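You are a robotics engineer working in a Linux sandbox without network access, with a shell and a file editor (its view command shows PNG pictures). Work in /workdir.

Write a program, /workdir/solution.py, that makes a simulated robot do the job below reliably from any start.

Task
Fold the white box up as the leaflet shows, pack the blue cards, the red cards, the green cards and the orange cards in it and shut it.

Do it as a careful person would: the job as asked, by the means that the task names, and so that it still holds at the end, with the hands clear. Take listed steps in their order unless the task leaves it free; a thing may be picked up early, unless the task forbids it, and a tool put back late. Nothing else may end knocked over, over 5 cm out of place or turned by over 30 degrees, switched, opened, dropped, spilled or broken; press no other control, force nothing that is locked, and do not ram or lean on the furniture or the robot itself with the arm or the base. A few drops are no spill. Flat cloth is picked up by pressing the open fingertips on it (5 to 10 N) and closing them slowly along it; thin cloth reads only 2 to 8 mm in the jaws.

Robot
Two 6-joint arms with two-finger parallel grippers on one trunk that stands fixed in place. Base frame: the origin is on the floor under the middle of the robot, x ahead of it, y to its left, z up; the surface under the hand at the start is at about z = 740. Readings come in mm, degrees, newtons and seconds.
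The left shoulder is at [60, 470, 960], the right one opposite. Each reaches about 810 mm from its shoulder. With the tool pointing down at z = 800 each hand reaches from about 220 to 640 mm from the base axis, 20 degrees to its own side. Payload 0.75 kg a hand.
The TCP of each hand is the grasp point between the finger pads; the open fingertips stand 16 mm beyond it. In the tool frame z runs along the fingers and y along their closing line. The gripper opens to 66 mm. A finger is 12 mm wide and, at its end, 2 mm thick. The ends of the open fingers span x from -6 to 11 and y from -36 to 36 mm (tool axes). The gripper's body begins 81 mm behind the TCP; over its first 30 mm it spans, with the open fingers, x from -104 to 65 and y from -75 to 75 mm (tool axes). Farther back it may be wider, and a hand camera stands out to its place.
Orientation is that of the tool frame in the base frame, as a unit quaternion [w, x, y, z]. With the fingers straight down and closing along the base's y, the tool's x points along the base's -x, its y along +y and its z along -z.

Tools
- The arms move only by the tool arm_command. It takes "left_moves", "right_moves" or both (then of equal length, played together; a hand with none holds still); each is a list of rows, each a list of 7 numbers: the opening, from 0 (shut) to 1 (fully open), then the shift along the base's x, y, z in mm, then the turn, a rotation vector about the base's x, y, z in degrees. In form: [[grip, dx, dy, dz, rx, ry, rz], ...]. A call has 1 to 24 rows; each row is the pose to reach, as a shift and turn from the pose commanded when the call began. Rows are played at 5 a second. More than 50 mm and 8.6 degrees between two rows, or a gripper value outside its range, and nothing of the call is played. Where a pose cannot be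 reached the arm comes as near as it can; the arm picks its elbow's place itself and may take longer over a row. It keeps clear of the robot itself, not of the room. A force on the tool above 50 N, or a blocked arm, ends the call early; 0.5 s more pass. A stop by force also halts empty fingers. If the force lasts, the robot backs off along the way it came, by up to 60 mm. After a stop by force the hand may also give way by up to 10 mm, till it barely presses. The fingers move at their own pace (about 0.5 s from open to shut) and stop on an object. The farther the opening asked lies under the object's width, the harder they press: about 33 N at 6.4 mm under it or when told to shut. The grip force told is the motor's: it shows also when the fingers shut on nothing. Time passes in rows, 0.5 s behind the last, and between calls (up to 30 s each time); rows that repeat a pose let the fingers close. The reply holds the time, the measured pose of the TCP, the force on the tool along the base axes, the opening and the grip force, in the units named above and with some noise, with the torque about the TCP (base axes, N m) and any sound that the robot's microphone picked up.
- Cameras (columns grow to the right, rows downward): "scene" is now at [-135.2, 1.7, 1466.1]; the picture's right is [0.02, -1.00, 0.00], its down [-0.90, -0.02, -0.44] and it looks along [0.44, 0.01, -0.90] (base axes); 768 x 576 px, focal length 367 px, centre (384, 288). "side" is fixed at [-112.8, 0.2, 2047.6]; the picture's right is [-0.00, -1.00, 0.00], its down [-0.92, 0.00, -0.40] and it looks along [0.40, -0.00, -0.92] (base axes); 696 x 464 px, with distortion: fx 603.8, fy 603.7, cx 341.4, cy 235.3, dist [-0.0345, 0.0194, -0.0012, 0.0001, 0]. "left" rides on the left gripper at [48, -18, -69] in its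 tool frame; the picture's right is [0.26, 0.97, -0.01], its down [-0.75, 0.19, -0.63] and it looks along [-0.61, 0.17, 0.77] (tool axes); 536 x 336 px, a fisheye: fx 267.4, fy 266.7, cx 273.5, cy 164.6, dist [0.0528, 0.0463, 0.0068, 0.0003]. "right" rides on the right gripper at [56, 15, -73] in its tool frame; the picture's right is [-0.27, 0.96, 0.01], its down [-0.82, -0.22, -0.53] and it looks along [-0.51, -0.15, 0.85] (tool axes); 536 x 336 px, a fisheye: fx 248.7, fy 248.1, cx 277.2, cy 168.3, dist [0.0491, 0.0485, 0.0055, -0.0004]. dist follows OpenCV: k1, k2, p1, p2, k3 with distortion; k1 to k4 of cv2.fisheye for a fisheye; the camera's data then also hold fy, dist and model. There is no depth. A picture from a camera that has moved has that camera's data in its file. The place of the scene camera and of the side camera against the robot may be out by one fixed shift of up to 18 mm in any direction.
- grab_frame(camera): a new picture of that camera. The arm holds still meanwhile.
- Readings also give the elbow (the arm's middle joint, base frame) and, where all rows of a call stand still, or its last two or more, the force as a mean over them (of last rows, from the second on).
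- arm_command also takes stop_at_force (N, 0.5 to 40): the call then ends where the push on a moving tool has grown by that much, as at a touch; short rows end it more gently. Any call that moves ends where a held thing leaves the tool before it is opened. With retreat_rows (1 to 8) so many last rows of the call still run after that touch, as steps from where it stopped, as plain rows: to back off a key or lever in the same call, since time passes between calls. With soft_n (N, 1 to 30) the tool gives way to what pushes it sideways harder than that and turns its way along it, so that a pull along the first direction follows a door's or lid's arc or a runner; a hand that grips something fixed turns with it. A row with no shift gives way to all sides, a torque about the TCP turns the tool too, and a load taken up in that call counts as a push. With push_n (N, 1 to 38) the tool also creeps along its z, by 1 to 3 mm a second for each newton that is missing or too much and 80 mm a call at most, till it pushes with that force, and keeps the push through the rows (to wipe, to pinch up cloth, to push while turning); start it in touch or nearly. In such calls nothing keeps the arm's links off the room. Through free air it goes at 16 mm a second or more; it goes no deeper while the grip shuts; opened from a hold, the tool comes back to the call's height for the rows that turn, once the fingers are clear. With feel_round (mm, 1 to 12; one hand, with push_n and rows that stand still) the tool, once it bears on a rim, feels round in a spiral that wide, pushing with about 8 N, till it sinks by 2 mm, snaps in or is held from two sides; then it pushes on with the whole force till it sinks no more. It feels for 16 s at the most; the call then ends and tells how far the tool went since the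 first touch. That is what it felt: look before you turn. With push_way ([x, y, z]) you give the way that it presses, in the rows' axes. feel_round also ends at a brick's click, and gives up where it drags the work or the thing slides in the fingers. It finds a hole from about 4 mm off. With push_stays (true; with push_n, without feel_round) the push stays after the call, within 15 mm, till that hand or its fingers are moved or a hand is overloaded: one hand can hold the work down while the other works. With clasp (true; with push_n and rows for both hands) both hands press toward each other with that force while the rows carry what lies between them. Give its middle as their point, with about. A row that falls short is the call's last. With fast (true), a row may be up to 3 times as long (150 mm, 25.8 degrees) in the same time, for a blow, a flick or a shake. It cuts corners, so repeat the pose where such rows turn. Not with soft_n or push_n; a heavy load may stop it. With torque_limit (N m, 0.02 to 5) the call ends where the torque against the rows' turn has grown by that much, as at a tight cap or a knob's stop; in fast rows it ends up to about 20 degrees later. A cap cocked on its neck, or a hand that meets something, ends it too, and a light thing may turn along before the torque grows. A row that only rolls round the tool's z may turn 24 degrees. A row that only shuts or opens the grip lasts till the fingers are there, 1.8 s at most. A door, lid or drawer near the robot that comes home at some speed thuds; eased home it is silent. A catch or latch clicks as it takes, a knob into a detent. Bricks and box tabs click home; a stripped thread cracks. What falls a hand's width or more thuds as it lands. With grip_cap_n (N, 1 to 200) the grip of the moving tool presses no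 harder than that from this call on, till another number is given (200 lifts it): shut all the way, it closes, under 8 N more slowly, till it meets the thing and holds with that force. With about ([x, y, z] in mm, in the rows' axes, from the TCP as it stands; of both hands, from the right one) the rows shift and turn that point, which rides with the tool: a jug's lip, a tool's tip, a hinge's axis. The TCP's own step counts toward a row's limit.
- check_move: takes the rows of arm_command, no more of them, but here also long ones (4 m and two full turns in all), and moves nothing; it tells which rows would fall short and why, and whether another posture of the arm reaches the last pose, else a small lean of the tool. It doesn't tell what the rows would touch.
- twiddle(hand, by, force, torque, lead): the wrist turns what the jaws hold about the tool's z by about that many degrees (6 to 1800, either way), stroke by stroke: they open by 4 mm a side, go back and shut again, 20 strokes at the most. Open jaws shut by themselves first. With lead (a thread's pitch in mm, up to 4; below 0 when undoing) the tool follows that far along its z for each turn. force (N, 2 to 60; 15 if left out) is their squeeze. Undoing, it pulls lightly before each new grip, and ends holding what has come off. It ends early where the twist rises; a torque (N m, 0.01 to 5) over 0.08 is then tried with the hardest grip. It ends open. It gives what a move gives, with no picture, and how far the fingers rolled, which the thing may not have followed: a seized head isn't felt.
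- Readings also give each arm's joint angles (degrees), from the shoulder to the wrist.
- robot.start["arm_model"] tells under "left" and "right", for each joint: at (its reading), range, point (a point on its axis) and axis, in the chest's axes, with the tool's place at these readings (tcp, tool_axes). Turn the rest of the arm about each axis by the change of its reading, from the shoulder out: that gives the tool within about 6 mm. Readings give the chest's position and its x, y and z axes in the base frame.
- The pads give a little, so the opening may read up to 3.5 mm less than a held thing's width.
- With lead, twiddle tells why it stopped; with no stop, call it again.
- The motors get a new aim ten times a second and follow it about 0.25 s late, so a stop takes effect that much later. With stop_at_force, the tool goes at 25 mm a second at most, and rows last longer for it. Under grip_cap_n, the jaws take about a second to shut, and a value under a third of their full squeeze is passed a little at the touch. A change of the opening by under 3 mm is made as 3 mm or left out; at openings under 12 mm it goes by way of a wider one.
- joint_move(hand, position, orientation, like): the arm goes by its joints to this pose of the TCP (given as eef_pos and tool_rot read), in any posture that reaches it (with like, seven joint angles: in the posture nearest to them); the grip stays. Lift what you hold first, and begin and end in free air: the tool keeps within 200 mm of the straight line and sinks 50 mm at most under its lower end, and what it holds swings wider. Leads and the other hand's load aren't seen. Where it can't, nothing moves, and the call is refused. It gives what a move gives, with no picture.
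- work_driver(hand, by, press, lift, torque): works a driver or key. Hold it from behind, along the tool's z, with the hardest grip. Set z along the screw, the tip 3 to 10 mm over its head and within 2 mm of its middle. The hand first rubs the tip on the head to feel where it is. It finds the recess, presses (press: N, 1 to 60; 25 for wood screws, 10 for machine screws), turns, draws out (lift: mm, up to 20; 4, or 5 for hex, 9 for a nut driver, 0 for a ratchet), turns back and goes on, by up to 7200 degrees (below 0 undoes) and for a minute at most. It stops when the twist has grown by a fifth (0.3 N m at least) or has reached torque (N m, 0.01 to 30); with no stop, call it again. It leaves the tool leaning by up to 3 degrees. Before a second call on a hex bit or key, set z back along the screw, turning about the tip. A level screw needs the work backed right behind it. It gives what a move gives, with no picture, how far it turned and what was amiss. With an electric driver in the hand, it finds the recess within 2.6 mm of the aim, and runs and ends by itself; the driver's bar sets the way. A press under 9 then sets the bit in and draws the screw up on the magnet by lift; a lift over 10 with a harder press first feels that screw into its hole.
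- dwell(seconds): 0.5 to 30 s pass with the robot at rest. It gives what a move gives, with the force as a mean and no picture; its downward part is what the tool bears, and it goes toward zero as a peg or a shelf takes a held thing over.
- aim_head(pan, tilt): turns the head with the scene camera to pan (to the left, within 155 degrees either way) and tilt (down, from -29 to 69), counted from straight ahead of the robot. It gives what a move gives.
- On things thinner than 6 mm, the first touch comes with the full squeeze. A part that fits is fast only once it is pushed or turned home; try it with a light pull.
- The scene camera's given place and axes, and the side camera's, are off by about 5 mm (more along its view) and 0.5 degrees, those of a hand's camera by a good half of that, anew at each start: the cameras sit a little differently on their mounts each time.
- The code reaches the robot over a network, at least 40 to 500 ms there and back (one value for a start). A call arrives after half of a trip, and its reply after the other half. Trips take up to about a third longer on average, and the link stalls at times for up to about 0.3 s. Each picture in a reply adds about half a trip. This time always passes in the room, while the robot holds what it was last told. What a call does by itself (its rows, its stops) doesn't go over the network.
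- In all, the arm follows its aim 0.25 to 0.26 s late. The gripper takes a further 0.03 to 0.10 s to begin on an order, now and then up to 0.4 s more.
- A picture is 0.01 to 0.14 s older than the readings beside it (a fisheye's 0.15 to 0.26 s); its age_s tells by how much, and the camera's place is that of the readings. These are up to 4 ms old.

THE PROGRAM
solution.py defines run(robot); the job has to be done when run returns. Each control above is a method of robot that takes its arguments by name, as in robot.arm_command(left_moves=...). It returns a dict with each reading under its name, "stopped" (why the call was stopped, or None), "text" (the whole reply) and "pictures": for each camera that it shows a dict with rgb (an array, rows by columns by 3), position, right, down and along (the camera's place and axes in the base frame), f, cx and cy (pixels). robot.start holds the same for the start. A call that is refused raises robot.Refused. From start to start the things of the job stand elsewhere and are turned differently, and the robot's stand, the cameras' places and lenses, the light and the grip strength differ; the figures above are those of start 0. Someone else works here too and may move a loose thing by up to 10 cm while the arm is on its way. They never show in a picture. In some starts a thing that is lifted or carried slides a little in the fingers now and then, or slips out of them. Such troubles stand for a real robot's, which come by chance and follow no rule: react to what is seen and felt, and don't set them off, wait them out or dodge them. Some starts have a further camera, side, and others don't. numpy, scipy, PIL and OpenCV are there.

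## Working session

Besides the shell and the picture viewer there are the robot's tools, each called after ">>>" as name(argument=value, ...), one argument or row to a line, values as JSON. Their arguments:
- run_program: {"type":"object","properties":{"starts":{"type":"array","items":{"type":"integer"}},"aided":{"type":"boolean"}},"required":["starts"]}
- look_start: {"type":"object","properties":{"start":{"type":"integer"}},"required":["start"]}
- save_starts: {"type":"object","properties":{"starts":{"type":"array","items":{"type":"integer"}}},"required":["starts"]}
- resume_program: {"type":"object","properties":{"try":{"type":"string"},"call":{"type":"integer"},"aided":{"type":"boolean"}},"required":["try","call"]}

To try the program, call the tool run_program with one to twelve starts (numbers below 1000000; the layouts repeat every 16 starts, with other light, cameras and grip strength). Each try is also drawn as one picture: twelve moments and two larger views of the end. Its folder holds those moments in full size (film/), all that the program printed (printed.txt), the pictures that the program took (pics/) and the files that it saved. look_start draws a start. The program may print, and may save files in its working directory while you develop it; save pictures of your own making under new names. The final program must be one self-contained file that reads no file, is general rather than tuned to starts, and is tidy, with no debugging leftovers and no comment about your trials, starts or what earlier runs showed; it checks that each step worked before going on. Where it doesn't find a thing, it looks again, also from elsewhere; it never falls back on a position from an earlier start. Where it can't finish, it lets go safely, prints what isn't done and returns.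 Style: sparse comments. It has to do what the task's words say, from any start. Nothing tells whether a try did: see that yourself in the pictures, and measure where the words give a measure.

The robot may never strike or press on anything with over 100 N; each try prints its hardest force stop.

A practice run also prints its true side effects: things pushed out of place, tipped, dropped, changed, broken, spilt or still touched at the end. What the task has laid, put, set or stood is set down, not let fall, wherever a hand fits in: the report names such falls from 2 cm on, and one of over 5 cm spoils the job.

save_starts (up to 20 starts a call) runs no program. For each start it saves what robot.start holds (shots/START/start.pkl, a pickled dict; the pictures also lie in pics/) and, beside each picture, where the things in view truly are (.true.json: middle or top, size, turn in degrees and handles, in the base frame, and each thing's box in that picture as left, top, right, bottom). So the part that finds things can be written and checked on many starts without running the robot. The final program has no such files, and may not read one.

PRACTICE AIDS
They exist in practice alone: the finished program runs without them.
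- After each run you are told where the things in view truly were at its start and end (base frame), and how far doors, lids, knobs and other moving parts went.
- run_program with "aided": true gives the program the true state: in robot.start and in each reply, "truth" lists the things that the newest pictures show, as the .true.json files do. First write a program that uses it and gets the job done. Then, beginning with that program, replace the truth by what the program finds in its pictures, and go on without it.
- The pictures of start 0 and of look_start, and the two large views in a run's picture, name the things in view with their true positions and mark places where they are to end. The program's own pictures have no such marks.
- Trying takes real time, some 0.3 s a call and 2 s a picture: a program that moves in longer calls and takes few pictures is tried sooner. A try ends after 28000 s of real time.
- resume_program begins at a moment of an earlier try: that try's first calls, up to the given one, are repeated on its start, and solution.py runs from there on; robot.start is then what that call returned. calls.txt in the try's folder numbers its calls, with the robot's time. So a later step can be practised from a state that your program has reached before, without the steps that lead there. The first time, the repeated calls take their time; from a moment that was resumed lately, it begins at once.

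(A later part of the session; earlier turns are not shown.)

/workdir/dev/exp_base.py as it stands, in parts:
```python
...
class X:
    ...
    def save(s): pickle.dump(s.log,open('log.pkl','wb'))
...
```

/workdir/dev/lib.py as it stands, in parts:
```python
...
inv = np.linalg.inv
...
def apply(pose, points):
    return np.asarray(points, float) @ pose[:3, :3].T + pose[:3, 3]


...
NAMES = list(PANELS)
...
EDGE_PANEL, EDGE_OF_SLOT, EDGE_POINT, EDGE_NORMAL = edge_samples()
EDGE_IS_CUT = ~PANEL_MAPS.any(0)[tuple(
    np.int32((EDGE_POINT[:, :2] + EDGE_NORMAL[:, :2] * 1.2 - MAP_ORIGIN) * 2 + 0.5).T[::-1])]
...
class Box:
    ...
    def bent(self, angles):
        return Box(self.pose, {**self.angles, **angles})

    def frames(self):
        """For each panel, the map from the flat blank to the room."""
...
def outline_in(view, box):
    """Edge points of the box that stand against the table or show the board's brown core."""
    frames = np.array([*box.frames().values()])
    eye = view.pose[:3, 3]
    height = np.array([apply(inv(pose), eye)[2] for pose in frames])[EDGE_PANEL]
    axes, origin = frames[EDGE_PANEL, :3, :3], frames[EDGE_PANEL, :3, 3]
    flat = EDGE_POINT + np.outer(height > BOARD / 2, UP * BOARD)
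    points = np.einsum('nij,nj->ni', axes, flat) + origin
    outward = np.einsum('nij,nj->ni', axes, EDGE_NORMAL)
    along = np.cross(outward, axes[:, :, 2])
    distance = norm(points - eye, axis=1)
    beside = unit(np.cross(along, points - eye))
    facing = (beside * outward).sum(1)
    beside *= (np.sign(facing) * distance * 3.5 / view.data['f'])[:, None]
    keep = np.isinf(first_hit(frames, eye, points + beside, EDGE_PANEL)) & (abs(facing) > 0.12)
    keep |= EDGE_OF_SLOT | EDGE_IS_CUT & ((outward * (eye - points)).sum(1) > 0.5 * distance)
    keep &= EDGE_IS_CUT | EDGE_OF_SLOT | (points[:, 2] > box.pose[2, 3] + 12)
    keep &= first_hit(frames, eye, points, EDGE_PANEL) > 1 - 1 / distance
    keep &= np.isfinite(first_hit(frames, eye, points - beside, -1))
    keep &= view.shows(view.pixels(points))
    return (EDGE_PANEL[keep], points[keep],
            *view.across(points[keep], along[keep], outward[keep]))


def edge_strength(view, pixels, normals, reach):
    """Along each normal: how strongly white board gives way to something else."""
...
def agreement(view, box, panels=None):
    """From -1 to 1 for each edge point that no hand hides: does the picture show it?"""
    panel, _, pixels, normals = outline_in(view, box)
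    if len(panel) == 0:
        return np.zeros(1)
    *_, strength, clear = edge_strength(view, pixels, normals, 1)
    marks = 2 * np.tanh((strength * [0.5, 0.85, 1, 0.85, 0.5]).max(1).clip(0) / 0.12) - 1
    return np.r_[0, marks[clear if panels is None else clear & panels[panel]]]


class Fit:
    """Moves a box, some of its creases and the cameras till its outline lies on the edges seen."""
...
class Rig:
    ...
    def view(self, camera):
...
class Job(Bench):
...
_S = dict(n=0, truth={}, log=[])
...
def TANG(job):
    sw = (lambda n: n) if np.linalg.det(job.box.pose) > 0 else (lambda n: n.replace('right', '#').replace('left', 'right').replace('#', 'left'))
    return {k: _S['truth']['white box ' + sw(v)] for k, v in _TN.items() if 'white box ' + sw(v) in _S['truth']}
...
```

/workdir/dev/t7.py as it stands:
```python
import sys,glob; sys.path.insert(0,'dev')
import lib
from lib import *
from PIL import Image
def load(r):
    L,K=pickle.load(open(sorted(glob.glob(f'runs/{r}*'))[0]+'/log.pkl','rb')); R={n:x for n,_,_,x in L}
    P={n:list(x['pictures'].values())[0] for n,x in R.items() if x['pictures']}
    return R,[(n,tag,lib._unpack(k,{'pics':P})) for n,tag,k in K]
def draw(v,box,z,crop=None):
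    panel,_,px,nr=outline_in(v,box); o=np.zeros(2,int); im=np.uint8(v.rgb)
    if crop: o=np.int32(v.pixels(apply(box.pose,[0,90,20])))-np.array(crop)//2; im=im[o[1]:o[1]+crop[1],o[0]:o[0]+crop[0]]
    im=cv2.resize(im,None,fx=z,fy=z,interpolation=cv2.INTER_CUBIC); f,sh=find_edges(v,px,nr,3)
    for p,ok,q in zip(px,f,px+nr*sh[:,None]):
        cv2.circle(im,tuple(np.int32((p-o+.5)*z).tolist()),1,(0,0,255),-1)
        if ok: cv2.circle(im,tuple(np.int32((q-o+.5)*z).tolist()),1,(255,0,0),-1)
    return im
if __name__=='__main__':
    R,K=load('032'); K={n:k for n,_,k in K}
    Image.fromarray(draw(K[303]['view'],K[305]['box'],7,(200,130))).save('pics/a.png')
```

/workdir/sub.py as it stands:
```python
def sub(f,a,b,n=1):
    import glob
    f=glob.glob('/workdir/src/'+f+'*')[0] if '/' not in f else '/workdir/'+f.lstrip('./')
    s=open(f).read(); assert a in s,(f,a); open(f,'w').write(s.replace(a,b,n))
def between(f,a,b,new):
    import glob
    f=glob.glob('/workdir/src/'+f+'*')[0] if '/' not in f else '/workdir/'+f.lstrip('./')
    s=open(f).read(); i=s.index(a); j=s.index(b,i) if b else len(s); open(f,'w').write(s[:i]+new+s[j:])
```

```bash
cd /workdir
./tr 042_start4 orange 438 458; sed -n 447,452p runs/042_start4/calls.txt | tr '\n' ' '; ls runs/042_start4/film | tail -2
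```

```text
438  L(-40 -19 75) g0 F(1 0 2) r(0 328 149) g64 F(-6 3 -1) | (399 27 740 -180 0) front=90 inner=100 Lfe=90 Lside=89 flap=60 Rbe=84 Rfe=90 Rside=90 top=79
440  L(-40 -20 37) g0 F(-1 -1 26) r(0 328 149) g64 F(-6 3 -1) | 
441  l(-40 -20 37) g0 F(0 -1 27) R(0 291 20) g45 F(0 -2 3) | Lwing=86
442  l(-40 -20 37) g0 F(-1 0 24) R(0 290 19) g2 F(1 -3 2) | flap=69
443  l(-41 -20 36) g0 F(-1 -1 27) R(0 173 194) g2 F(-8 8 -5) | back=52 lid=12 flap=49 Rbe=87
444  l(-41 -20 36) g0 F(-1 -1 26) R(0 269 98) g2 F(4 -5 -2) | lid=2 flap=62
445  l(-41 -20 36) g0 F(-1 -2 26) R(0 269 98) g60 F(-1 2 -1) | lid=-0 flap=60
446  l(-41 -20 36) g0 F(-2 -1 26) R(0 269 134) g60 F(-1 0 -5) | back=16
447  l(-41 -20 36) g0 F(-1 -2 26) R(-1 317 38) g0 F(-2 -1 2) | 
448  l(-41 -20 36) g0 F(0 -1 26) R(1 191 150) g0 F(-1 2 -3) | lid=9 Rwing=90
449  L(0 -93 47) g0 F(-5 -3 9) r(-1 188 150) g0 F(0 1 0) | (400 59 740 180 0) lid=7 flap=54
450  L(2 -85 44) g0 F(-5 -3 7) r(-1 188 150) g0 F(-1 1 0) | 
451  l(1 -85 41) g0 F(-4 -3 3) R(2 87 159) g0 F(1 2 5) | (402 149 740 180 0) back=45 Lbe=91 flap=48
452  l(7 -91 40) g0 F(-1 -6 5) R(9 0 92) g0 F(-7 15 0) | (414 289 740 179 0) back=16 inner=98 lid=13 flap=71
453  L(0 -120 101) g0 F(0 -1 -3) r(0 -11 94) g0 F(-7 7 0) | (401 300 740 179 0) back=24 lid=4 top=81
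454  L(0 -66 86) g0 F(-5 -3 2) r(0 -11 94) g0 F(-5 6 1) | 
455  L(3 -65 64) g0 F(2 1 2) R(1 -20 71) g0 F(-7 8 2) | (402 319 740 179 0) back=19 lid=1 flap=75
456  L(0 -104 67) g0 F(5 4 -3) r(1 -20 71) g0 F(-6 8 1) | 
457  l(0 -104 68) g0 F(5 3 -5) R(1 -21 49) g0 F(-6 7 3) | (403 327 740 179 0) back=14 lid=-1 flap=78
458  l(0 -104 68) g0 F(5 3 -4) R(0 330 152) g66 F(6 -3 -1) | (362 106 740 -175 0) flap=60
447 837.9 s arm_command 448 841.7 s arm_command 449 844.5 s arm_command 450 845.7 s arm_command 451 848.9 s arm_command 452 853.5 s arm_command 10_810s.png
11_877s.png
```

```bash
cd /workdir && cat > dev/t24.py <<'E'
import sys,time; sys.path.insert(0,'dev')
from t7 import *
rows=[]
for a in sys.argv[1:]:
    r,c=a.split(':'); R,K=load(r); k=[k for n,tag,k in K if tag=='look' and n==int(c)][0]
    J=object.__new__(Job); J.box=k['box']; lib._S['truth']=k['truth']; tb=J.box.bent({n:v['now'] for n,v in TANG(J).items()})
    tb=Fit(k['views'],tb,(3,3,.01,.01,.01,1),{},(5,3,2)).box
    rows.append(np.hstack([draw(k['views'][0],tb,2,(260,150))[:300]]+[draw(v,tb,.9)[::-1,::-1][:300,20:460] for v in k['views'][1:]]))
Image.fromarray(np.vstack(rows)).save('pics/a.png')
E
python3 dev/t24.py 042_start1:278 042_start4:342 041_start11:324
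```

```text
(no output)
```

View /workdir/pics/a.png

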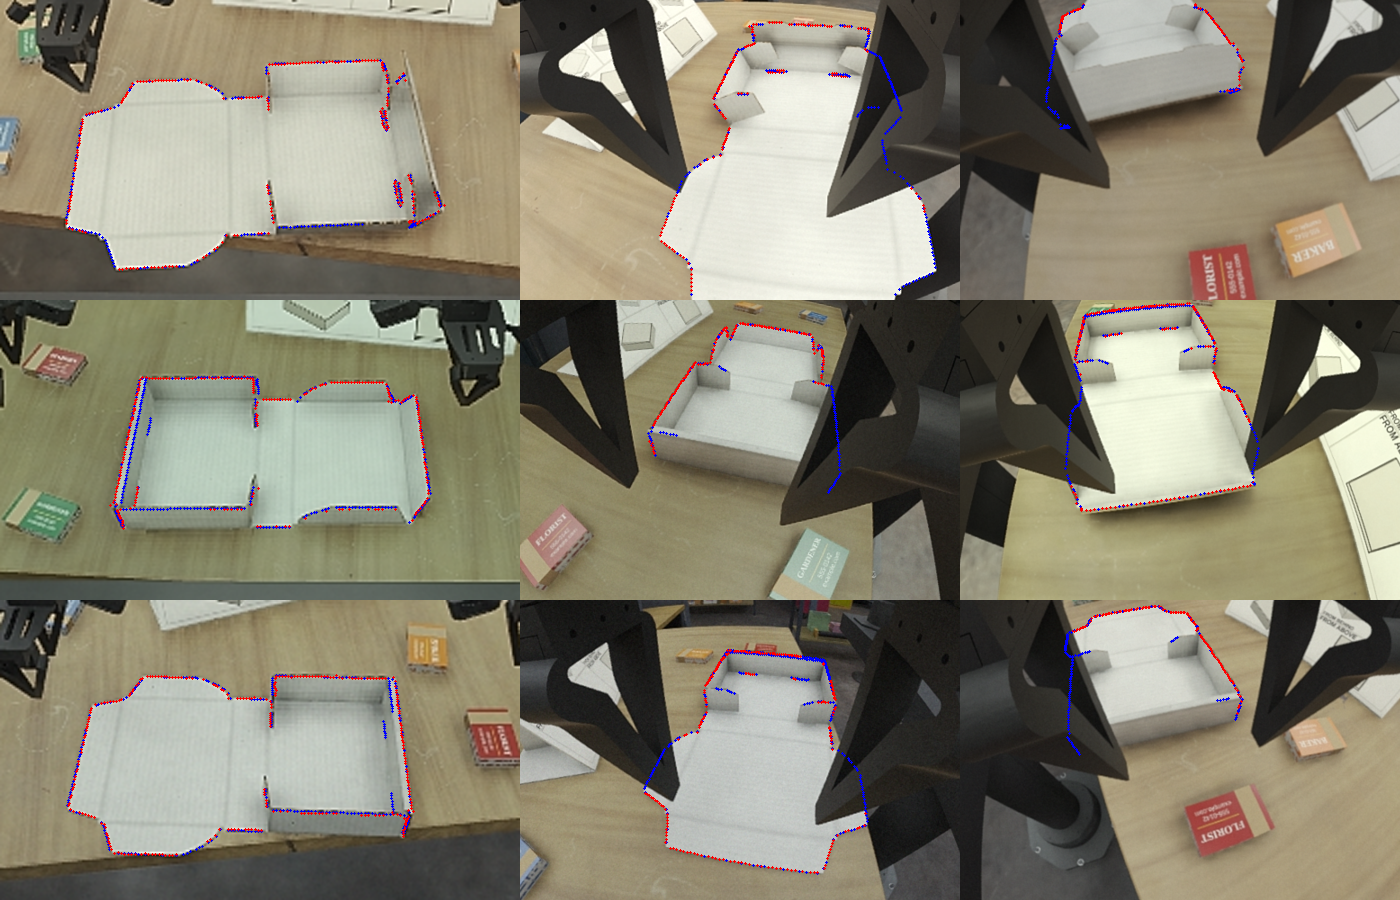

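```bash
cd /workdir && cat > dev/t25.py <<'E'
# margins of the step checks on all recorded looks (true class minus best wrong class)
import sys,time; sys.path.insert(0,'dev')
from t7 import *
from multiprocessing import Pool
def f(d):
    R,K=load(d[5:]); out=[]; last=None
    for n,tag,k in K:
        if tag!='look': continue
        J=object.__new__(Job); J.box=k['box']; lib._S['truth']=k['truth']; T={n:v['now'] for n,v in TANG(J).items()}
        if last and max(abs(T[h]-last.get(h,0)) for h in T)<12 or T['back']>5: continue
        last=T; V=k['views']; tb=Fit(V,J.box.bent(T),(3,3,.01,.01,.01,1),{},(5,3,2)).box
        if agreement(V[0],tb).mean()<0: continue
        for h,least in [('far side',55),('near side',55),('far wing',75),('near wing',75),('flap',42)]+[(e,70) for e in Job.EARS if T['near side']>50 and T['front']<20]+[('front',32),('front',80)]*(T['far back ear']>50):
            if T[h]<5 and n%3: continue
            S=Job.FRONTS if h=='front' else [{h:a} for a in range(0,125,4)]
            sc=np.array([sum((agreement(v,tb.bent(s))+.4).sum() for v in V) for s in S]); A=np.array([s[h] for s in S])
            wrong=((A>least)!=(T[h]>least))&(abs(A-T[h])>9)
            out.append((h,T[h]>least,int(sc[~wrong].max()-sc[wrong].max()),d[6:8]+d[14:]+':%d'%n,int(A[sc.argmax()]-T[h])))
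    return out
O=sum(Pool(2).map(f,sum([sorted(glob.glob(f'runs/{r}*')) for r in sys.argv[1:]],[]),1),[])
for key in sorted({o[:2] for o in O}):
    x=sorted(o[2:] for o in O if o[:2]==key); print(key,len(x),'median',x[len(x)//2][0],x[:3])
E
python3 - <<'E'
from sub import *
sub('b_v',"""    keep &= EDGE_IS_CUT | EDGE_OF_SLOT | (points[:, 2] > box.pose[2, 3] + 12)
""","""    keep &= EDGE_IS_CUT | EDGE_OF_SLOT | (
        (points[:, 2] > box.pose[2, 3] + 12) & (EDGE_PANEL != NAMES.index('inner')))
""")
sub('b_v',"""    *_, strength, clear = edge_strength(view, pixels, normals, 1)
""","""    _, slope, strength, clear = edge_strength(view, pixels, normals, 1)
    shaded = np.array([pose[2, 2] * np.sign(apply(inv(pose), view.pose[:3, 3])[2]) < 0.2
                       for pose in box.frames().values()])
    strength = np.maximum(strength, 0.7 * abs(slope) * shaded[panel, None])
""")
E
./build all; time python3 dev/t25.py 041 042
```

```text
('far back ear', False) 9 median 67 [(54, '411:123', 0), (56, '424:153', 0), (60, '4211:153', 0)]
('far back ear', True) 6 median 45 [(36, '4211:169', 0), (41, '411:197', -3), (45, '4116:179', -4)]
('far front ear', False) 7 median 87 [(76, '411:123', 0), (78, '421:132', 0), (80, '424:105', 0)]
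('far front ear', True) 12 median 50 [(48, '4111:227', 0), (48, '411:181', 0), (48, '424:169', 0)]
('far side', False) 3 median 151 [(125, '414:87', 0), (151, '4111:93', 0), (239, '414:63', 0)]
('far side', True) 56 median 166 [(105, '411:123', 1), (110, '411:165', 1), (111, '421:204', 1)]
('far wing', False) 24 median 81 [(63, '421:96', 0), (64, '411:123', 0), (65, '411:165', 0)]
('far wing', True) 3 median 89 [(88, '424:308', 1), (89, '424:342', 1), (107, '424:272', 1)]
('flap', False) 24 median 210 [(131, '4111:93', 0), (133, '421:180', 4), (136, '421:132', 4)]
('flap', True) 1 median 152 [(152, '424:342', 0)]
('front', False) 14 median 152 [(92, '4116:272', 5), (106, '411:274', 1), (121, '421:241', 2)]
('front', True) 22 median 150 [(56, '424:192', -3), (84, '4116:272', 5), (91, '4211:231', -2)]
('near back ear', False) 5 median 28 [(19, '4211:105', 9), (19, '424:105', 9), (28, '4111:195', 7)]
('near back ear', True) 18 median 19 [(8, '424:169', 0), (10, '424:137', 0), (10, '424:153', 0)]
('near front ear', False) 3 median 74 [(18, '4211:105', 1), (74, '411:123', 1), (78, '424:105', 1)]
('near front ear', True) 24 median 20 [(14, '4111:227', -2), (14, '4111:243', -2), (15, '4111:211', -2)]
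('near side', False) 8 median 136 [(13, '4111:159', 0), (14, '4211:84', 4), (48, '4213:78', 0)]
('near side', True) 48 median 99 [(34, '411:181', -1), (39, '411:197', 6), (43, '411:165', 6)]
('near wing', False) 24 median 102 [(64, '4211:84', 4), (69, '4211:105', 4), (71, '4111:159', 7)]
('near wing', True) 2 median 55 [(45, '424:308', -1), (55, '424:342', 2)]
real	4m25.024s
user	7m22.333s
sys	0m2.052s
```

```bash
cd /workdir && wc -l src/* && cat src/d_job.py
```

```text
  246 src/a_core.py
  377 src/b_vision.py
  106 src/b_y_packs.py
   90 src/c_rig.py
  403 src/d_job.py
  393 src/e_steps.py
 1615 total


# --------------------------------------------------------- the work bench

class Bench:
    """Keeps track of the box and the packs, and moves the hands about them."""

    def __init__(self, robot):
        self.rig = Rig(robot)
        self.box = self.lid_arm = self.front_arm = self.table_edge = None
        self.packs, self.packed = {}, {}

    def move(self, paths, step=25, rest=0):
        self.rig.move(paths, step, rest)

    def aim(self, *args, **options):
        return Aim.at(self.box.pose, *args, **options)

    def spot(self, name, angle, out, along=0, depth=-BOARD / 2, **others):
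        """In the box frame: a point of a panel, the panel's outward direction and its normal."""
        pose = Box(np.eye(4), self.box.angles).bent({**others, name: angle}).frames()[name]
        point, outward, axis = crease(name)
        return (apply(pose, point + out * outward + along * abs(axis) + depth * UP),
                pose[:3, :3] @ outward, pose[:3, 2])

    def tip(self, arm, finger=0):
        side = finger * np.sign(np.linalg.det(self.box.pose))
        return apply(inv(self.box.pose) @ arm.pose, TIP + [0, side * arm.gap / 2, 0])

    def raised(self, aim, height):
        return aim.moved(UP * max(0, self.box.pose[2, 3] + height + TIP[2] - aim.pose[2, 3]))

    def rise(self, arm, height=85):
        return [arm.aim.moved(), self.raised(arm.aim, height)]

    def way(self, arm, aim, height=85):
        return [*self.rise(arm, height), self.raised(aim, height), aim]

    def push(self, arm, force):
        return arm.aim.moved(force=self.box.pose[:3, :3] @ force)

    def park(self, *arms):
        self.move({arm: [Aim.at(np.eye(4), (250, 400 * arm.side, 960), (0, 0, 0), OPEN)]
                   for arm in arms or self.rig.arms.values()}, step=30)

    def withdraw(self, *arms, height=100):
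        """Takes the hands, in this order, to where they look along the box from its two ends."""
        for arm in arms:
            s = 1 if arm is self.lid_arm else -1
            post = self.aim((0, 65 + 265 * s, 150), (0, 0, -90 * s), OPEN)
            if norm(difference(post.pose, arm.aim.pose)) > 20:
                self.move({arm: [*self.rise(arm, height), post]}, step=30, rest=2)

    def let_go(self):
        arms = self.rig.arms.values()
        self.move({arm: [arm.aim.moved(gap=min(OPEN, arm.gap + 20) if arm.gap > 1 else 0)]
                   for arm in arms}, rest=3)
        if self.box:
            self.move({arm: self.rise(arm, 130) for arm in arms}, step=15)

    def survey(self):
        self.park()
        for pan in (0, 25, -25):
            self.rig.take(self.rig.robot.aim_head(pan=pan, tilt=52))
            self.box = find_blank(self.rig.view('scene'))
            if self.box:
                break
        if pan:
            self.rig.take(self.rig.robot.aim_head(pan=0, tilt=52))
        expect(self.box, 'the flat box is nowhere to be seen')
        order = HANDS if np.linalg.det(self.box.pose) > 0 else HANDS[::-1]
        self.lid_arm, self.front_arm = (self.rig.arms[hand] for hand in order)
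        DBG('survey', self.box.pose[:3, 3], heading(self.box.pose[:, 0]), TRUTH())

    def calibrate(self):
        """Uses the flat blank as a target to bring the arms and the cameras into one frame."""
        self.survey()
        sights = self.sight(self.front_arm, -1, -70) + self.sight(self.lid_arm, 1, 170)
        view = self.rig.view('scene')
        expect(agreement(view, self.box).mean() > 0.2, 'the box was moved')
        told = inv(self.rig.head_error) @ view.pose
        view.pivot, view.doubt = self.box.pose[:3, 3], (20, 0.6)
        Fit([view], self.box, [1e-3] * 6)
        pose = self.adjust(sights)
        self.rig.head_error = pose @ inv(self.box.pose) @ view.pose @ inv(told)
        self.box, view.pose = Box(pose), self.rig.head_error @ told
        self.table_edge = table_front(view, pose[2, 3])
        KEEP('cal', view=view, box=self.box)
        DBG('table', np.array(self.table_edge) * [100, 1], pose[:3, 3], ERR(self))

    def sight(self, arm, s, v):
        """In several postures: the arm's joint readings, and its tool as seen against the blank."""
        stops = [((-30, v, 110), (-15, 15 * s, 0)),
                 ((60, v, 70), (-15, 30 * s, 45 * s)),
                 ((50, v + 30 * s, 60), (-5, 35 * s, 90 * s)),
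                 ((-90, v, 70), (-10, 20 * s, 90 * s)),
                 ((-70, v + 50 * s, 60), (0, 5 * s, 0)),
                 ((-20, v - 30 * s, 90), (-25, 20 * s, -45 * s)),
                 ((-30, v + 30 * s, 80), (-10, 10 * s, -90 * s))]
        x, y, z = apply(self.box.pose, (0, v, 0))
        mirror = self.lid_arm.side
        over = frame((np.clip(x, 380, 430), y - mirror * v, z), np.diag([1, mirror, 1]))
        error, sights = np.eye(4), []
        for k, (point, stance) in enumerate(stops):
            aim = Aim.at(over, point, stance, OPEN)
            if k and arm.strain(aim) > 45:
                continue
            self.move({arm: [aim]}, step=30, rest=2)
            view = self.rig.picture(arm.hand)
            if k == 0:
                arm.mount = frame(finger_shift(view, arm.reading))
            camera = arm.mount @ inv(arm.reading) @ view.pose
            view.pose = error @ arm.pose @ camera
            view.pivot, view.doubt = arm.pose[:3, 3], (12, 3)
            fit = Fit([view], self.box, [1e-3] * 6, reaches=(40, 30, 16, 8, 5, 3))
            KEEP('sight', view=view, box=self.box, counts=fit.counts, total=fit.total, spread=fit.spread, agree=agreement(view, self.box).mean())
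            if fit.counts[0] > 60 and fit.spread[6:9].max() < 1:
                seen = view.pose @ inv(camera)
                error = frame(difference(seen, arm.pose)[:3])
                sights.append((arm, arm.measured, inv(self.box.pose) @ seen))
        self.park(arm)
        DBG('sights', arm.hand, len(sights), arm.mount[:3, 3])
        expect(len(sights) >= 3, f'the {arm.hand} camera did not find the box')
        return sights

    def adjust(self, sights):
        """Finds the joints' offsets that suit the sights; returns the blank's true pose."""
        centre = self.box.pose[:3, 3]
        prior = np.array([20, 20, 20, 0.3, 0.3, 2] + [0.6, 0.8, 0.8, 2, 2, 2, 0.35, 0.35, 0.35] * 2)
        level = np.r_[0, 0, 0, np.degrees(np.cross(self.box.pose[:3, 2], UP)), np.zeros(18)]

        def misfits(x):
            pose, rows = nudge(x[:6], centre) @ self.box.pose, []
            for arm, q, seen in sights:
                own = x[6:].reshape(2, 9)[HANDS.index(arm.hand)]
                tool = arm.forward(q + own[:6]) @ frame(axes=rot(own[6:]))
                rows.append(difference(pose @ seen, tool) / [1.3, 1.3, 1.3, 0.3, 0.3, 0.3])
            return np.r_[np.ravel(rows), (x - level) / prior]

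        x = least_squares(misfits, level, loss='soft_l1', f_scale=2, x_scale=prior).x
        DBG('adjust', x, misfits(x)[:-24].reshape(-1, 6).std(0))
        for arm, own in zip(self.rig.arms.values(), x[6:].reshape(2, 9)):
            arm.q = arm.q - arm.offset + own[:6]
            arm.offset, arm.mount = own[:6], frame(axes=rot(own[6:])) @ arm.mount
            arm.aim = Aim(arm.forward(arm.q), arm.aim.gap)
        return nudge(x[:6], centre) @ self.box.pose

    def locate(self):
        """Finds the box again in the head camera's picture; returns that picture."""
        view, doubt = self.rig.view('scene'), (10, 10, 0.01, 0.01, 0.01, 3)
        box = Fit([view], self.box, doubt).box
        if agreement(view, box).mean() < 0.3 or norm(difference(box.pose, self.box.pose)) > 10:
            other = Fit([view], search(view, self.box, range(-45, 46, 3)), doubt).box
            box = max(box, other, key=lambda b: agreement(view, b).sum())
        self.box = box
        return view

    def confirm(self):
        """With a hand about to touch the box: is it still where it was?"""
        known = self.box
        view = self.locate()
        change = difference(self.box.pose, known.pose)
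        KEEP('confirm', view=view, box=self.box, known=known)
        expect(norm(change[:2]) < 7 and abs(change[5]) < 3, 'the box was moved')
        self.box = known

    def look(self, *choices):
        """Measures the box and its creases; each choice lists the shapes that a part may have."""
        self.withdraw(self.front_arm, self.lid_arm)
        views = [self.locate(), *map(self.rig.view, HANDS)]
        KEEP('look', views=views, box=self.box, choices=choices)
        doubt = (3, 3, 0.01, 0.01, 0.01, 1)

        def refit():
            hinges = {name: 4 for name, angle in self.box.angles.items() if angle}
            self.box = Fit(views, self.box, doubt, hinges, (5, 3, 2)).box

        refit()
        for shapes in choices:
            self.box = max(map(self.box.bent, shapes), key=lambda box: sum(
                (agreement(view, box) + 0.4).sum() for view in views))
        refit()
        DBG('look', [int(100 * agreement(view, self.box).mean()) for view in views], ERR(self))

    def hold(self, arm, point, stance, gap=0, force=28, height=BOARD):
        """Pins the box to the table; fingertips set apart also keep it from turning."""
        self.move({arm: self.way(arm, self.aim((*point, 75), stance, gap), 100)}, step=30)
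        self.confirm()
        down = self.aim((*point, height), stance, gap)
        self.move({arm: [down.moved(UP * 12), down.moved(UP * 5), down,
                         down.moved(force=-force * UP)]}, step=18)

    def slide_box(self, x, y, spare=0):
        """Brings the box, square to the robot, to a place where both arms can work on it."""
        for _ in range(4):
            pose = self.box.pose
            step = np.r_[x, y * self.lid_arm.side, 0, 0, 0, 0] - np.r_[
                pose[:2, 3], 0, 0, 0, heading(pose[:, 0])]
            if abs(step[0]) < 6 and abs(step[1]) < 12 and abs(step[5]) < 4:
                return
            goal = nudge(step, pose[:3, 3]) @ pose
            if norm(step[:2]) > 25 or spare:
                self.clear_way(goal, spare)
            if self.box.angles['front'] > 80:
                self.slide_by_wall(self.front_arm, (-30, -78.2, 22), (-15, 0, 0), goal)
            elif self.box.angles['near side'] > 50:
                self.slide_by_wall(self.lid_arm, (-106.5, 15, 16), (0, 22, 90), goal, splay=10)
            else:
                self.slide_by_ends(goal)
            self.box, spare = Box(goal, self.box.angles), 0
            self.look()
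        raise Trouble('the box did not slide')

    def slide_by_ends(self, goal):
        """Slides the flat blank along between two fingertips that press on its ends."""
        def ends(arm, s):
            choices = [[Aim.at(pose, (0, 70.7 + 253.8 * s, 0), (-lean, 12 * s, 0), 64, s)
                        for pose in (self.box.pose, goal)] for lean in (0, 8, 16, 24)]
            return min(choices, key=lambda aims: sum(map(arm.strain, aims)))

        hovers, slides = {}, {}
        for arm, s in (self.lid_arm, 1), (self.front_arm, -1):
            (a, b), out = ends(arm, s), s * self.box.pose[:3, 1]
            clasp, pull = -6 * UP - 5 * out, 3 * unit(difference(b.pose, a.pose)[:3])
            hovers[arm] = self.way(arm, a.moved(8 * out + 60 * UP), 110)
            slides[arm] = [a.moved(8 * out + 8 * UP), a.moved(7 * out, force=-5 * UP),
                           a.moved(force=-6 * UP), a.moved(force=clasp),
                           *(a.toward(b, t).moved(force=clasp + pull)
                             for t in np.linspace(0, 1, 14)),
                           b.moved(force=clasp), b.moved(8 * out)]
        self.move(hovers, step=30)
        self.confirm()
        self.move(slides, step=15)
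        self.move({arm: self.rise(arm, 110) for arm in slides})

    def slide_by_wall(self, arm, point, stance, goal, splay=0):
        def straddle(pose):
            return Aim.at(pose, np.subtract(point, (splay, 0, 0)), stance, 40 + splay)

        self.move({arm: self.way(arm, self.raised(straddle(self.box.pose), 72), 100)}, step=30)
        self.confirm()
        self.move({arm: [straddle(self.box.pose)]}, step=15)
        self.move({arm: [Aim.at(self.box.pose, point, stance, 0)]}, step=4, rest=2)
        expect(0.7 < arm.gap < 13, 'the wall is not between the fingers')
        self.move({arm: [Aim.at(goal, point, stance, 0)]}, step=12)
        self.move({arm: [straddle(goal)]}, step=4, rest=2)
        self.move({arm: self.rise(arm)})

    # ------------------------------------------------------------- packs

    def find_packs(self):
        wanted = [colour for colour in HUES if colour not in self.packed]
        self.packs = {}
        self.park()
        for pan in (0, 30, -30):
            if pan:
                self.rig.take(self.rig.robot.aim_head(pan=pan, tilt=52))
            view = self.rig.view('scene') if pan else self.locate()
            taken = [pack.place for pack in (*self.packed.values(), *self.packs.values())]
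            self.packs.update(spot_packs(view, self.box, wanted, taken))
            KEEP('packs', view=view, box=self.box, packs=self.packs, taken=taken, wanted=wanted)
            wanted = [colour for colour in wanted if colour not in self.packs]
            if not wanted:
                break
        if pan:
            self.rig.take(self.rig.robot.aim_head(pan=0, tilt=52))
        DBG('packs', *[PERR(self, c, p) for c, p in self.packs.items()], *wanted)

    def clear_way(self, goal, spare):
        """Sets aside the packs that lie where the box is to go."""
        known = self.box.pose
        self.find_packs()
        expect(norm(difference(self.box.pose, known)) < 8, 'the box was moved')
        shape = np.vstack(Box(np.eye(4), self.box.angles).corners())
        if self.box.angles['near side'] <= 50:
            shape = np.vstack([shape, (0, -197, 0), (0, 338, 0)])
        ground = np.vstack([apply(pose, shape)
                            for pose in (known, goal, goal @ frame((0, spare, 0)))])
        for colour in sorted(self.packs, key=lambda c: -abs(self.packs[c].place[1])):
            if overlap(self.packs[colour].footprint(20 if spare else 8), ground):
                self.carry_pack(colour, self.free_place(colour, ground), 30)
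                self.park()

    def free_place(self, colour, ground):
        pack = self.packs[colour]
        arm = self.arm_for(pack)
        others = [ground] + [p.footprint() for c, p in self.packs.items() if c != colour]
        places = [(x, y * arm.side, self.box.pose[2, 3])
                  for x in range(290, 581, 10) for y in range(250, 441, 10)
                  if x > np.polyval(self.table_edge, y * arm.side) + 55]
        for place in sorted(places, key=lambda p: norm(p - pack.place)):
            room = Pack(frame(place), pack.scale).footprint(27)
            if not any(overlap(room, other) for other in others):
                return frame(place)
        raise Trouble(f'there is no room to set the {colour} cards aside')

    def arm_for(self, pack):
        return self.rig.arms['left' if pack.place[1] > 0 else 'right']

    @staticmethod
    def on_pack(pose, lean, gap=OPEN, height=0):
        return Aim.at(pose, (-7 * sin(lean), 0, 5 + height), (lean, 0, 0), gap)

    def plan_grasp(self, arm, start, end):
        """The easiest way to take a pack by its long sides: (cost, start, end, lean)."""
        def ways(pose):
            both = (pose, pose @ frame(axes=rot(UP * 180)))
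            return [p for p in both if abs(heading(p[:, 0])) < 150]

        return min(((abs(lean) + sum(arm.strain(self.on_pack(p, lean)) for p in (a, b)), a, b, lean)
                    for a in ways(start) for b in ways(end) for lean in range(-20, 36, 5)),
                   key=lambda plan: plan[0])

    def inspect(self, arm, colour):
        """Measures a pack with the camera of the hand that hovers over it."""
        view, pack = self.rig.view(arm.hand), self.packs[colour]
        KEEP('inspect', view=view, pack=pack, colour=colour, box=self.box)
        yaw = heading(pack.pose[:, 0])
        pack = fit_pack(view, pack.place, yaw + np.arange(-90, 90, 5), 24, 2, (0.93, 1, 1.07), 0.01)
        score = pack.score
        pack = fit_pack(view, pack.place, heading(pack.pose[:, 0]) + np.arange(-4, 5), 5, 1)
        DBG('inspect', round(score * 100), PERR(self, colour, pack))
        expect(score > 0.85, f'the {colour} cards were moved')
        change = difference(pack.pose, self.packs[colour].pose)
        self.packs[colour] = pack
        return norm(change[:2]) < 12 and abs(change[5]) < 15

    def draw_near(self, arm, colour):
        """Draws a far pack toward the shoulder with a fingertip."""
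        pack = self.packs[colour]
        home = heading(arm.points[1] - pack.place)
        others = [np.vstack(self.box.corners())] + [
            p.footprint() for c, p in self.packs.items() if c != colour]

        def blocked(shift):
            swept = np.vstack([pack.footprint(), pack.footprint(18) + shift])
            return any(overlap(swept, other) for other in others)

        def touch(place):
            lean = np.interp(norm((arm.points[1] - place)[:2]), (540, 720), (0, 47))
            return Aim.at(frame(place), UP * pack.size[2],
                          (lean * cos(home), lean * sin(home), wrap(home + 180)), 0)

        shift = min((rot(UP * (home + turn)) @ [length, 0, 0]
                     for length in (80, 50) for turn in (0, 25, -25, 50, -50)), key=blocked)
        hover = touch(pack.place).moved(UP * 45, gap=OPEN)
        self.move({arm: self.way(arm, hover, 110)}, step=30, rest=2)
        self.inspect(arm, colour)
        pack = self.packs[colour]
        a, b = touch(pack.place), touch(pack.place + shift)
        self.move({arm: [a.moved(UP * 20), a.moved(UP * 6), a, a.moved(force=-7 * UP),
                         b.moved(force=2 * unit(shift) - 7 * UP), b, b.moved(UP * 40)]}, step=8)
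        self.packs[colour] = Pack(frame(shift) @ pack.pose, pack.scale)

    def take_pack(self, arm, colour, goal):
        for _ in range(6):
            cost, start, end, lean = self.plan_grasp(arm, self.packs[colour].pose, goal)
            DBG('grasp', colour, cost, heading(start[:, 0]), heading(end[:, 0]), lean)
            if max(arm.strain(self.on_pack(pose, lean)) for pose in (start, end)) > 50:
                self.draw_near(arm, colour)
                continue
            hover = self.on_pack(start @ frame((-25 - lean, 0, 0)), lean, height=55)
            self.move({arm: self.way(arm, hover, 70)}, step=30, rest=2)
            if self.inspect(arm, colour):
                break
        else:
            raise Trouble(f'the {colour} cards are out of reach')
        pack = self.packs[colour]
        turn = wrap(heading(pack.pose[:, 0]) - heading(start[:, 0]), 180)
        grasp = self.on_pack(frame(pack.place, start[:3, :3] @ rot(UP * turn)), lean)
        self.move({arm: [grasp.moved(UP * 45), grasp.moved(UP * 22)]}, step=12)
        self.rig.settle(arm)
        self.move({arm: [grasp]}, step=6)
        SHOW(self, 'down', arm)
        expect(arm.pose[2, 3] < grasp.pose[2, 3] + 7, f'a finger landed on the {colour} cards')
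        self.move({arm: [grasp.moved(gap=0)]}, rest=3)
        SHOW(self, 'shut', arm)
        expect(44 < arm.gap < 64, f'the {colour} cards are not between the fingers')
        return end, lean

    def carry_pack(self, colour, goal, height):
        """Takes a pack and sets it down at a goal, coming to it at that height over the table."""
        def check():
            expect(arm.gap > width - 4, f'the {colour} cards slipped out of the fingers')

        arm = self.arm_for(self.packs[colour])
        end, lean = self.take_pack(arm, colour, goal)
        width, down = arm.gap, self.on_pack(end, lean, 0)
        start, over = self.raised(arm.aim, height + 5), self.raised(down, height + 5)
        self.move({arm: [start]}, step=12)
        check()
        step = (over.numbers() - start.numbers()) * [1, 1, 1, 0, 0, 1]
        self.move({arm: [Aim(nudge(step * t, start.pose[:3, 3]) @ start.pose, 0)
                         for t in np.linspace(0.2, 1, 5)]}, step=20)
        check()
        self.rig.settle(arm)
        self.move({arm: [down, down.moved(force=-3 * UP)]}, step=8)
        SHOW(self, 'set', arm)
        check()
        self.move({arm: [down.moved(gap=min(OPEN, width + 8))]}, rest=3)
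        self.move({arm: self.rise(arm)}, step=15)
        arm.trim = np.zeros(6)
        self.packs[colour] = Pack(end, (width + 1.2) / PACK[1])
```

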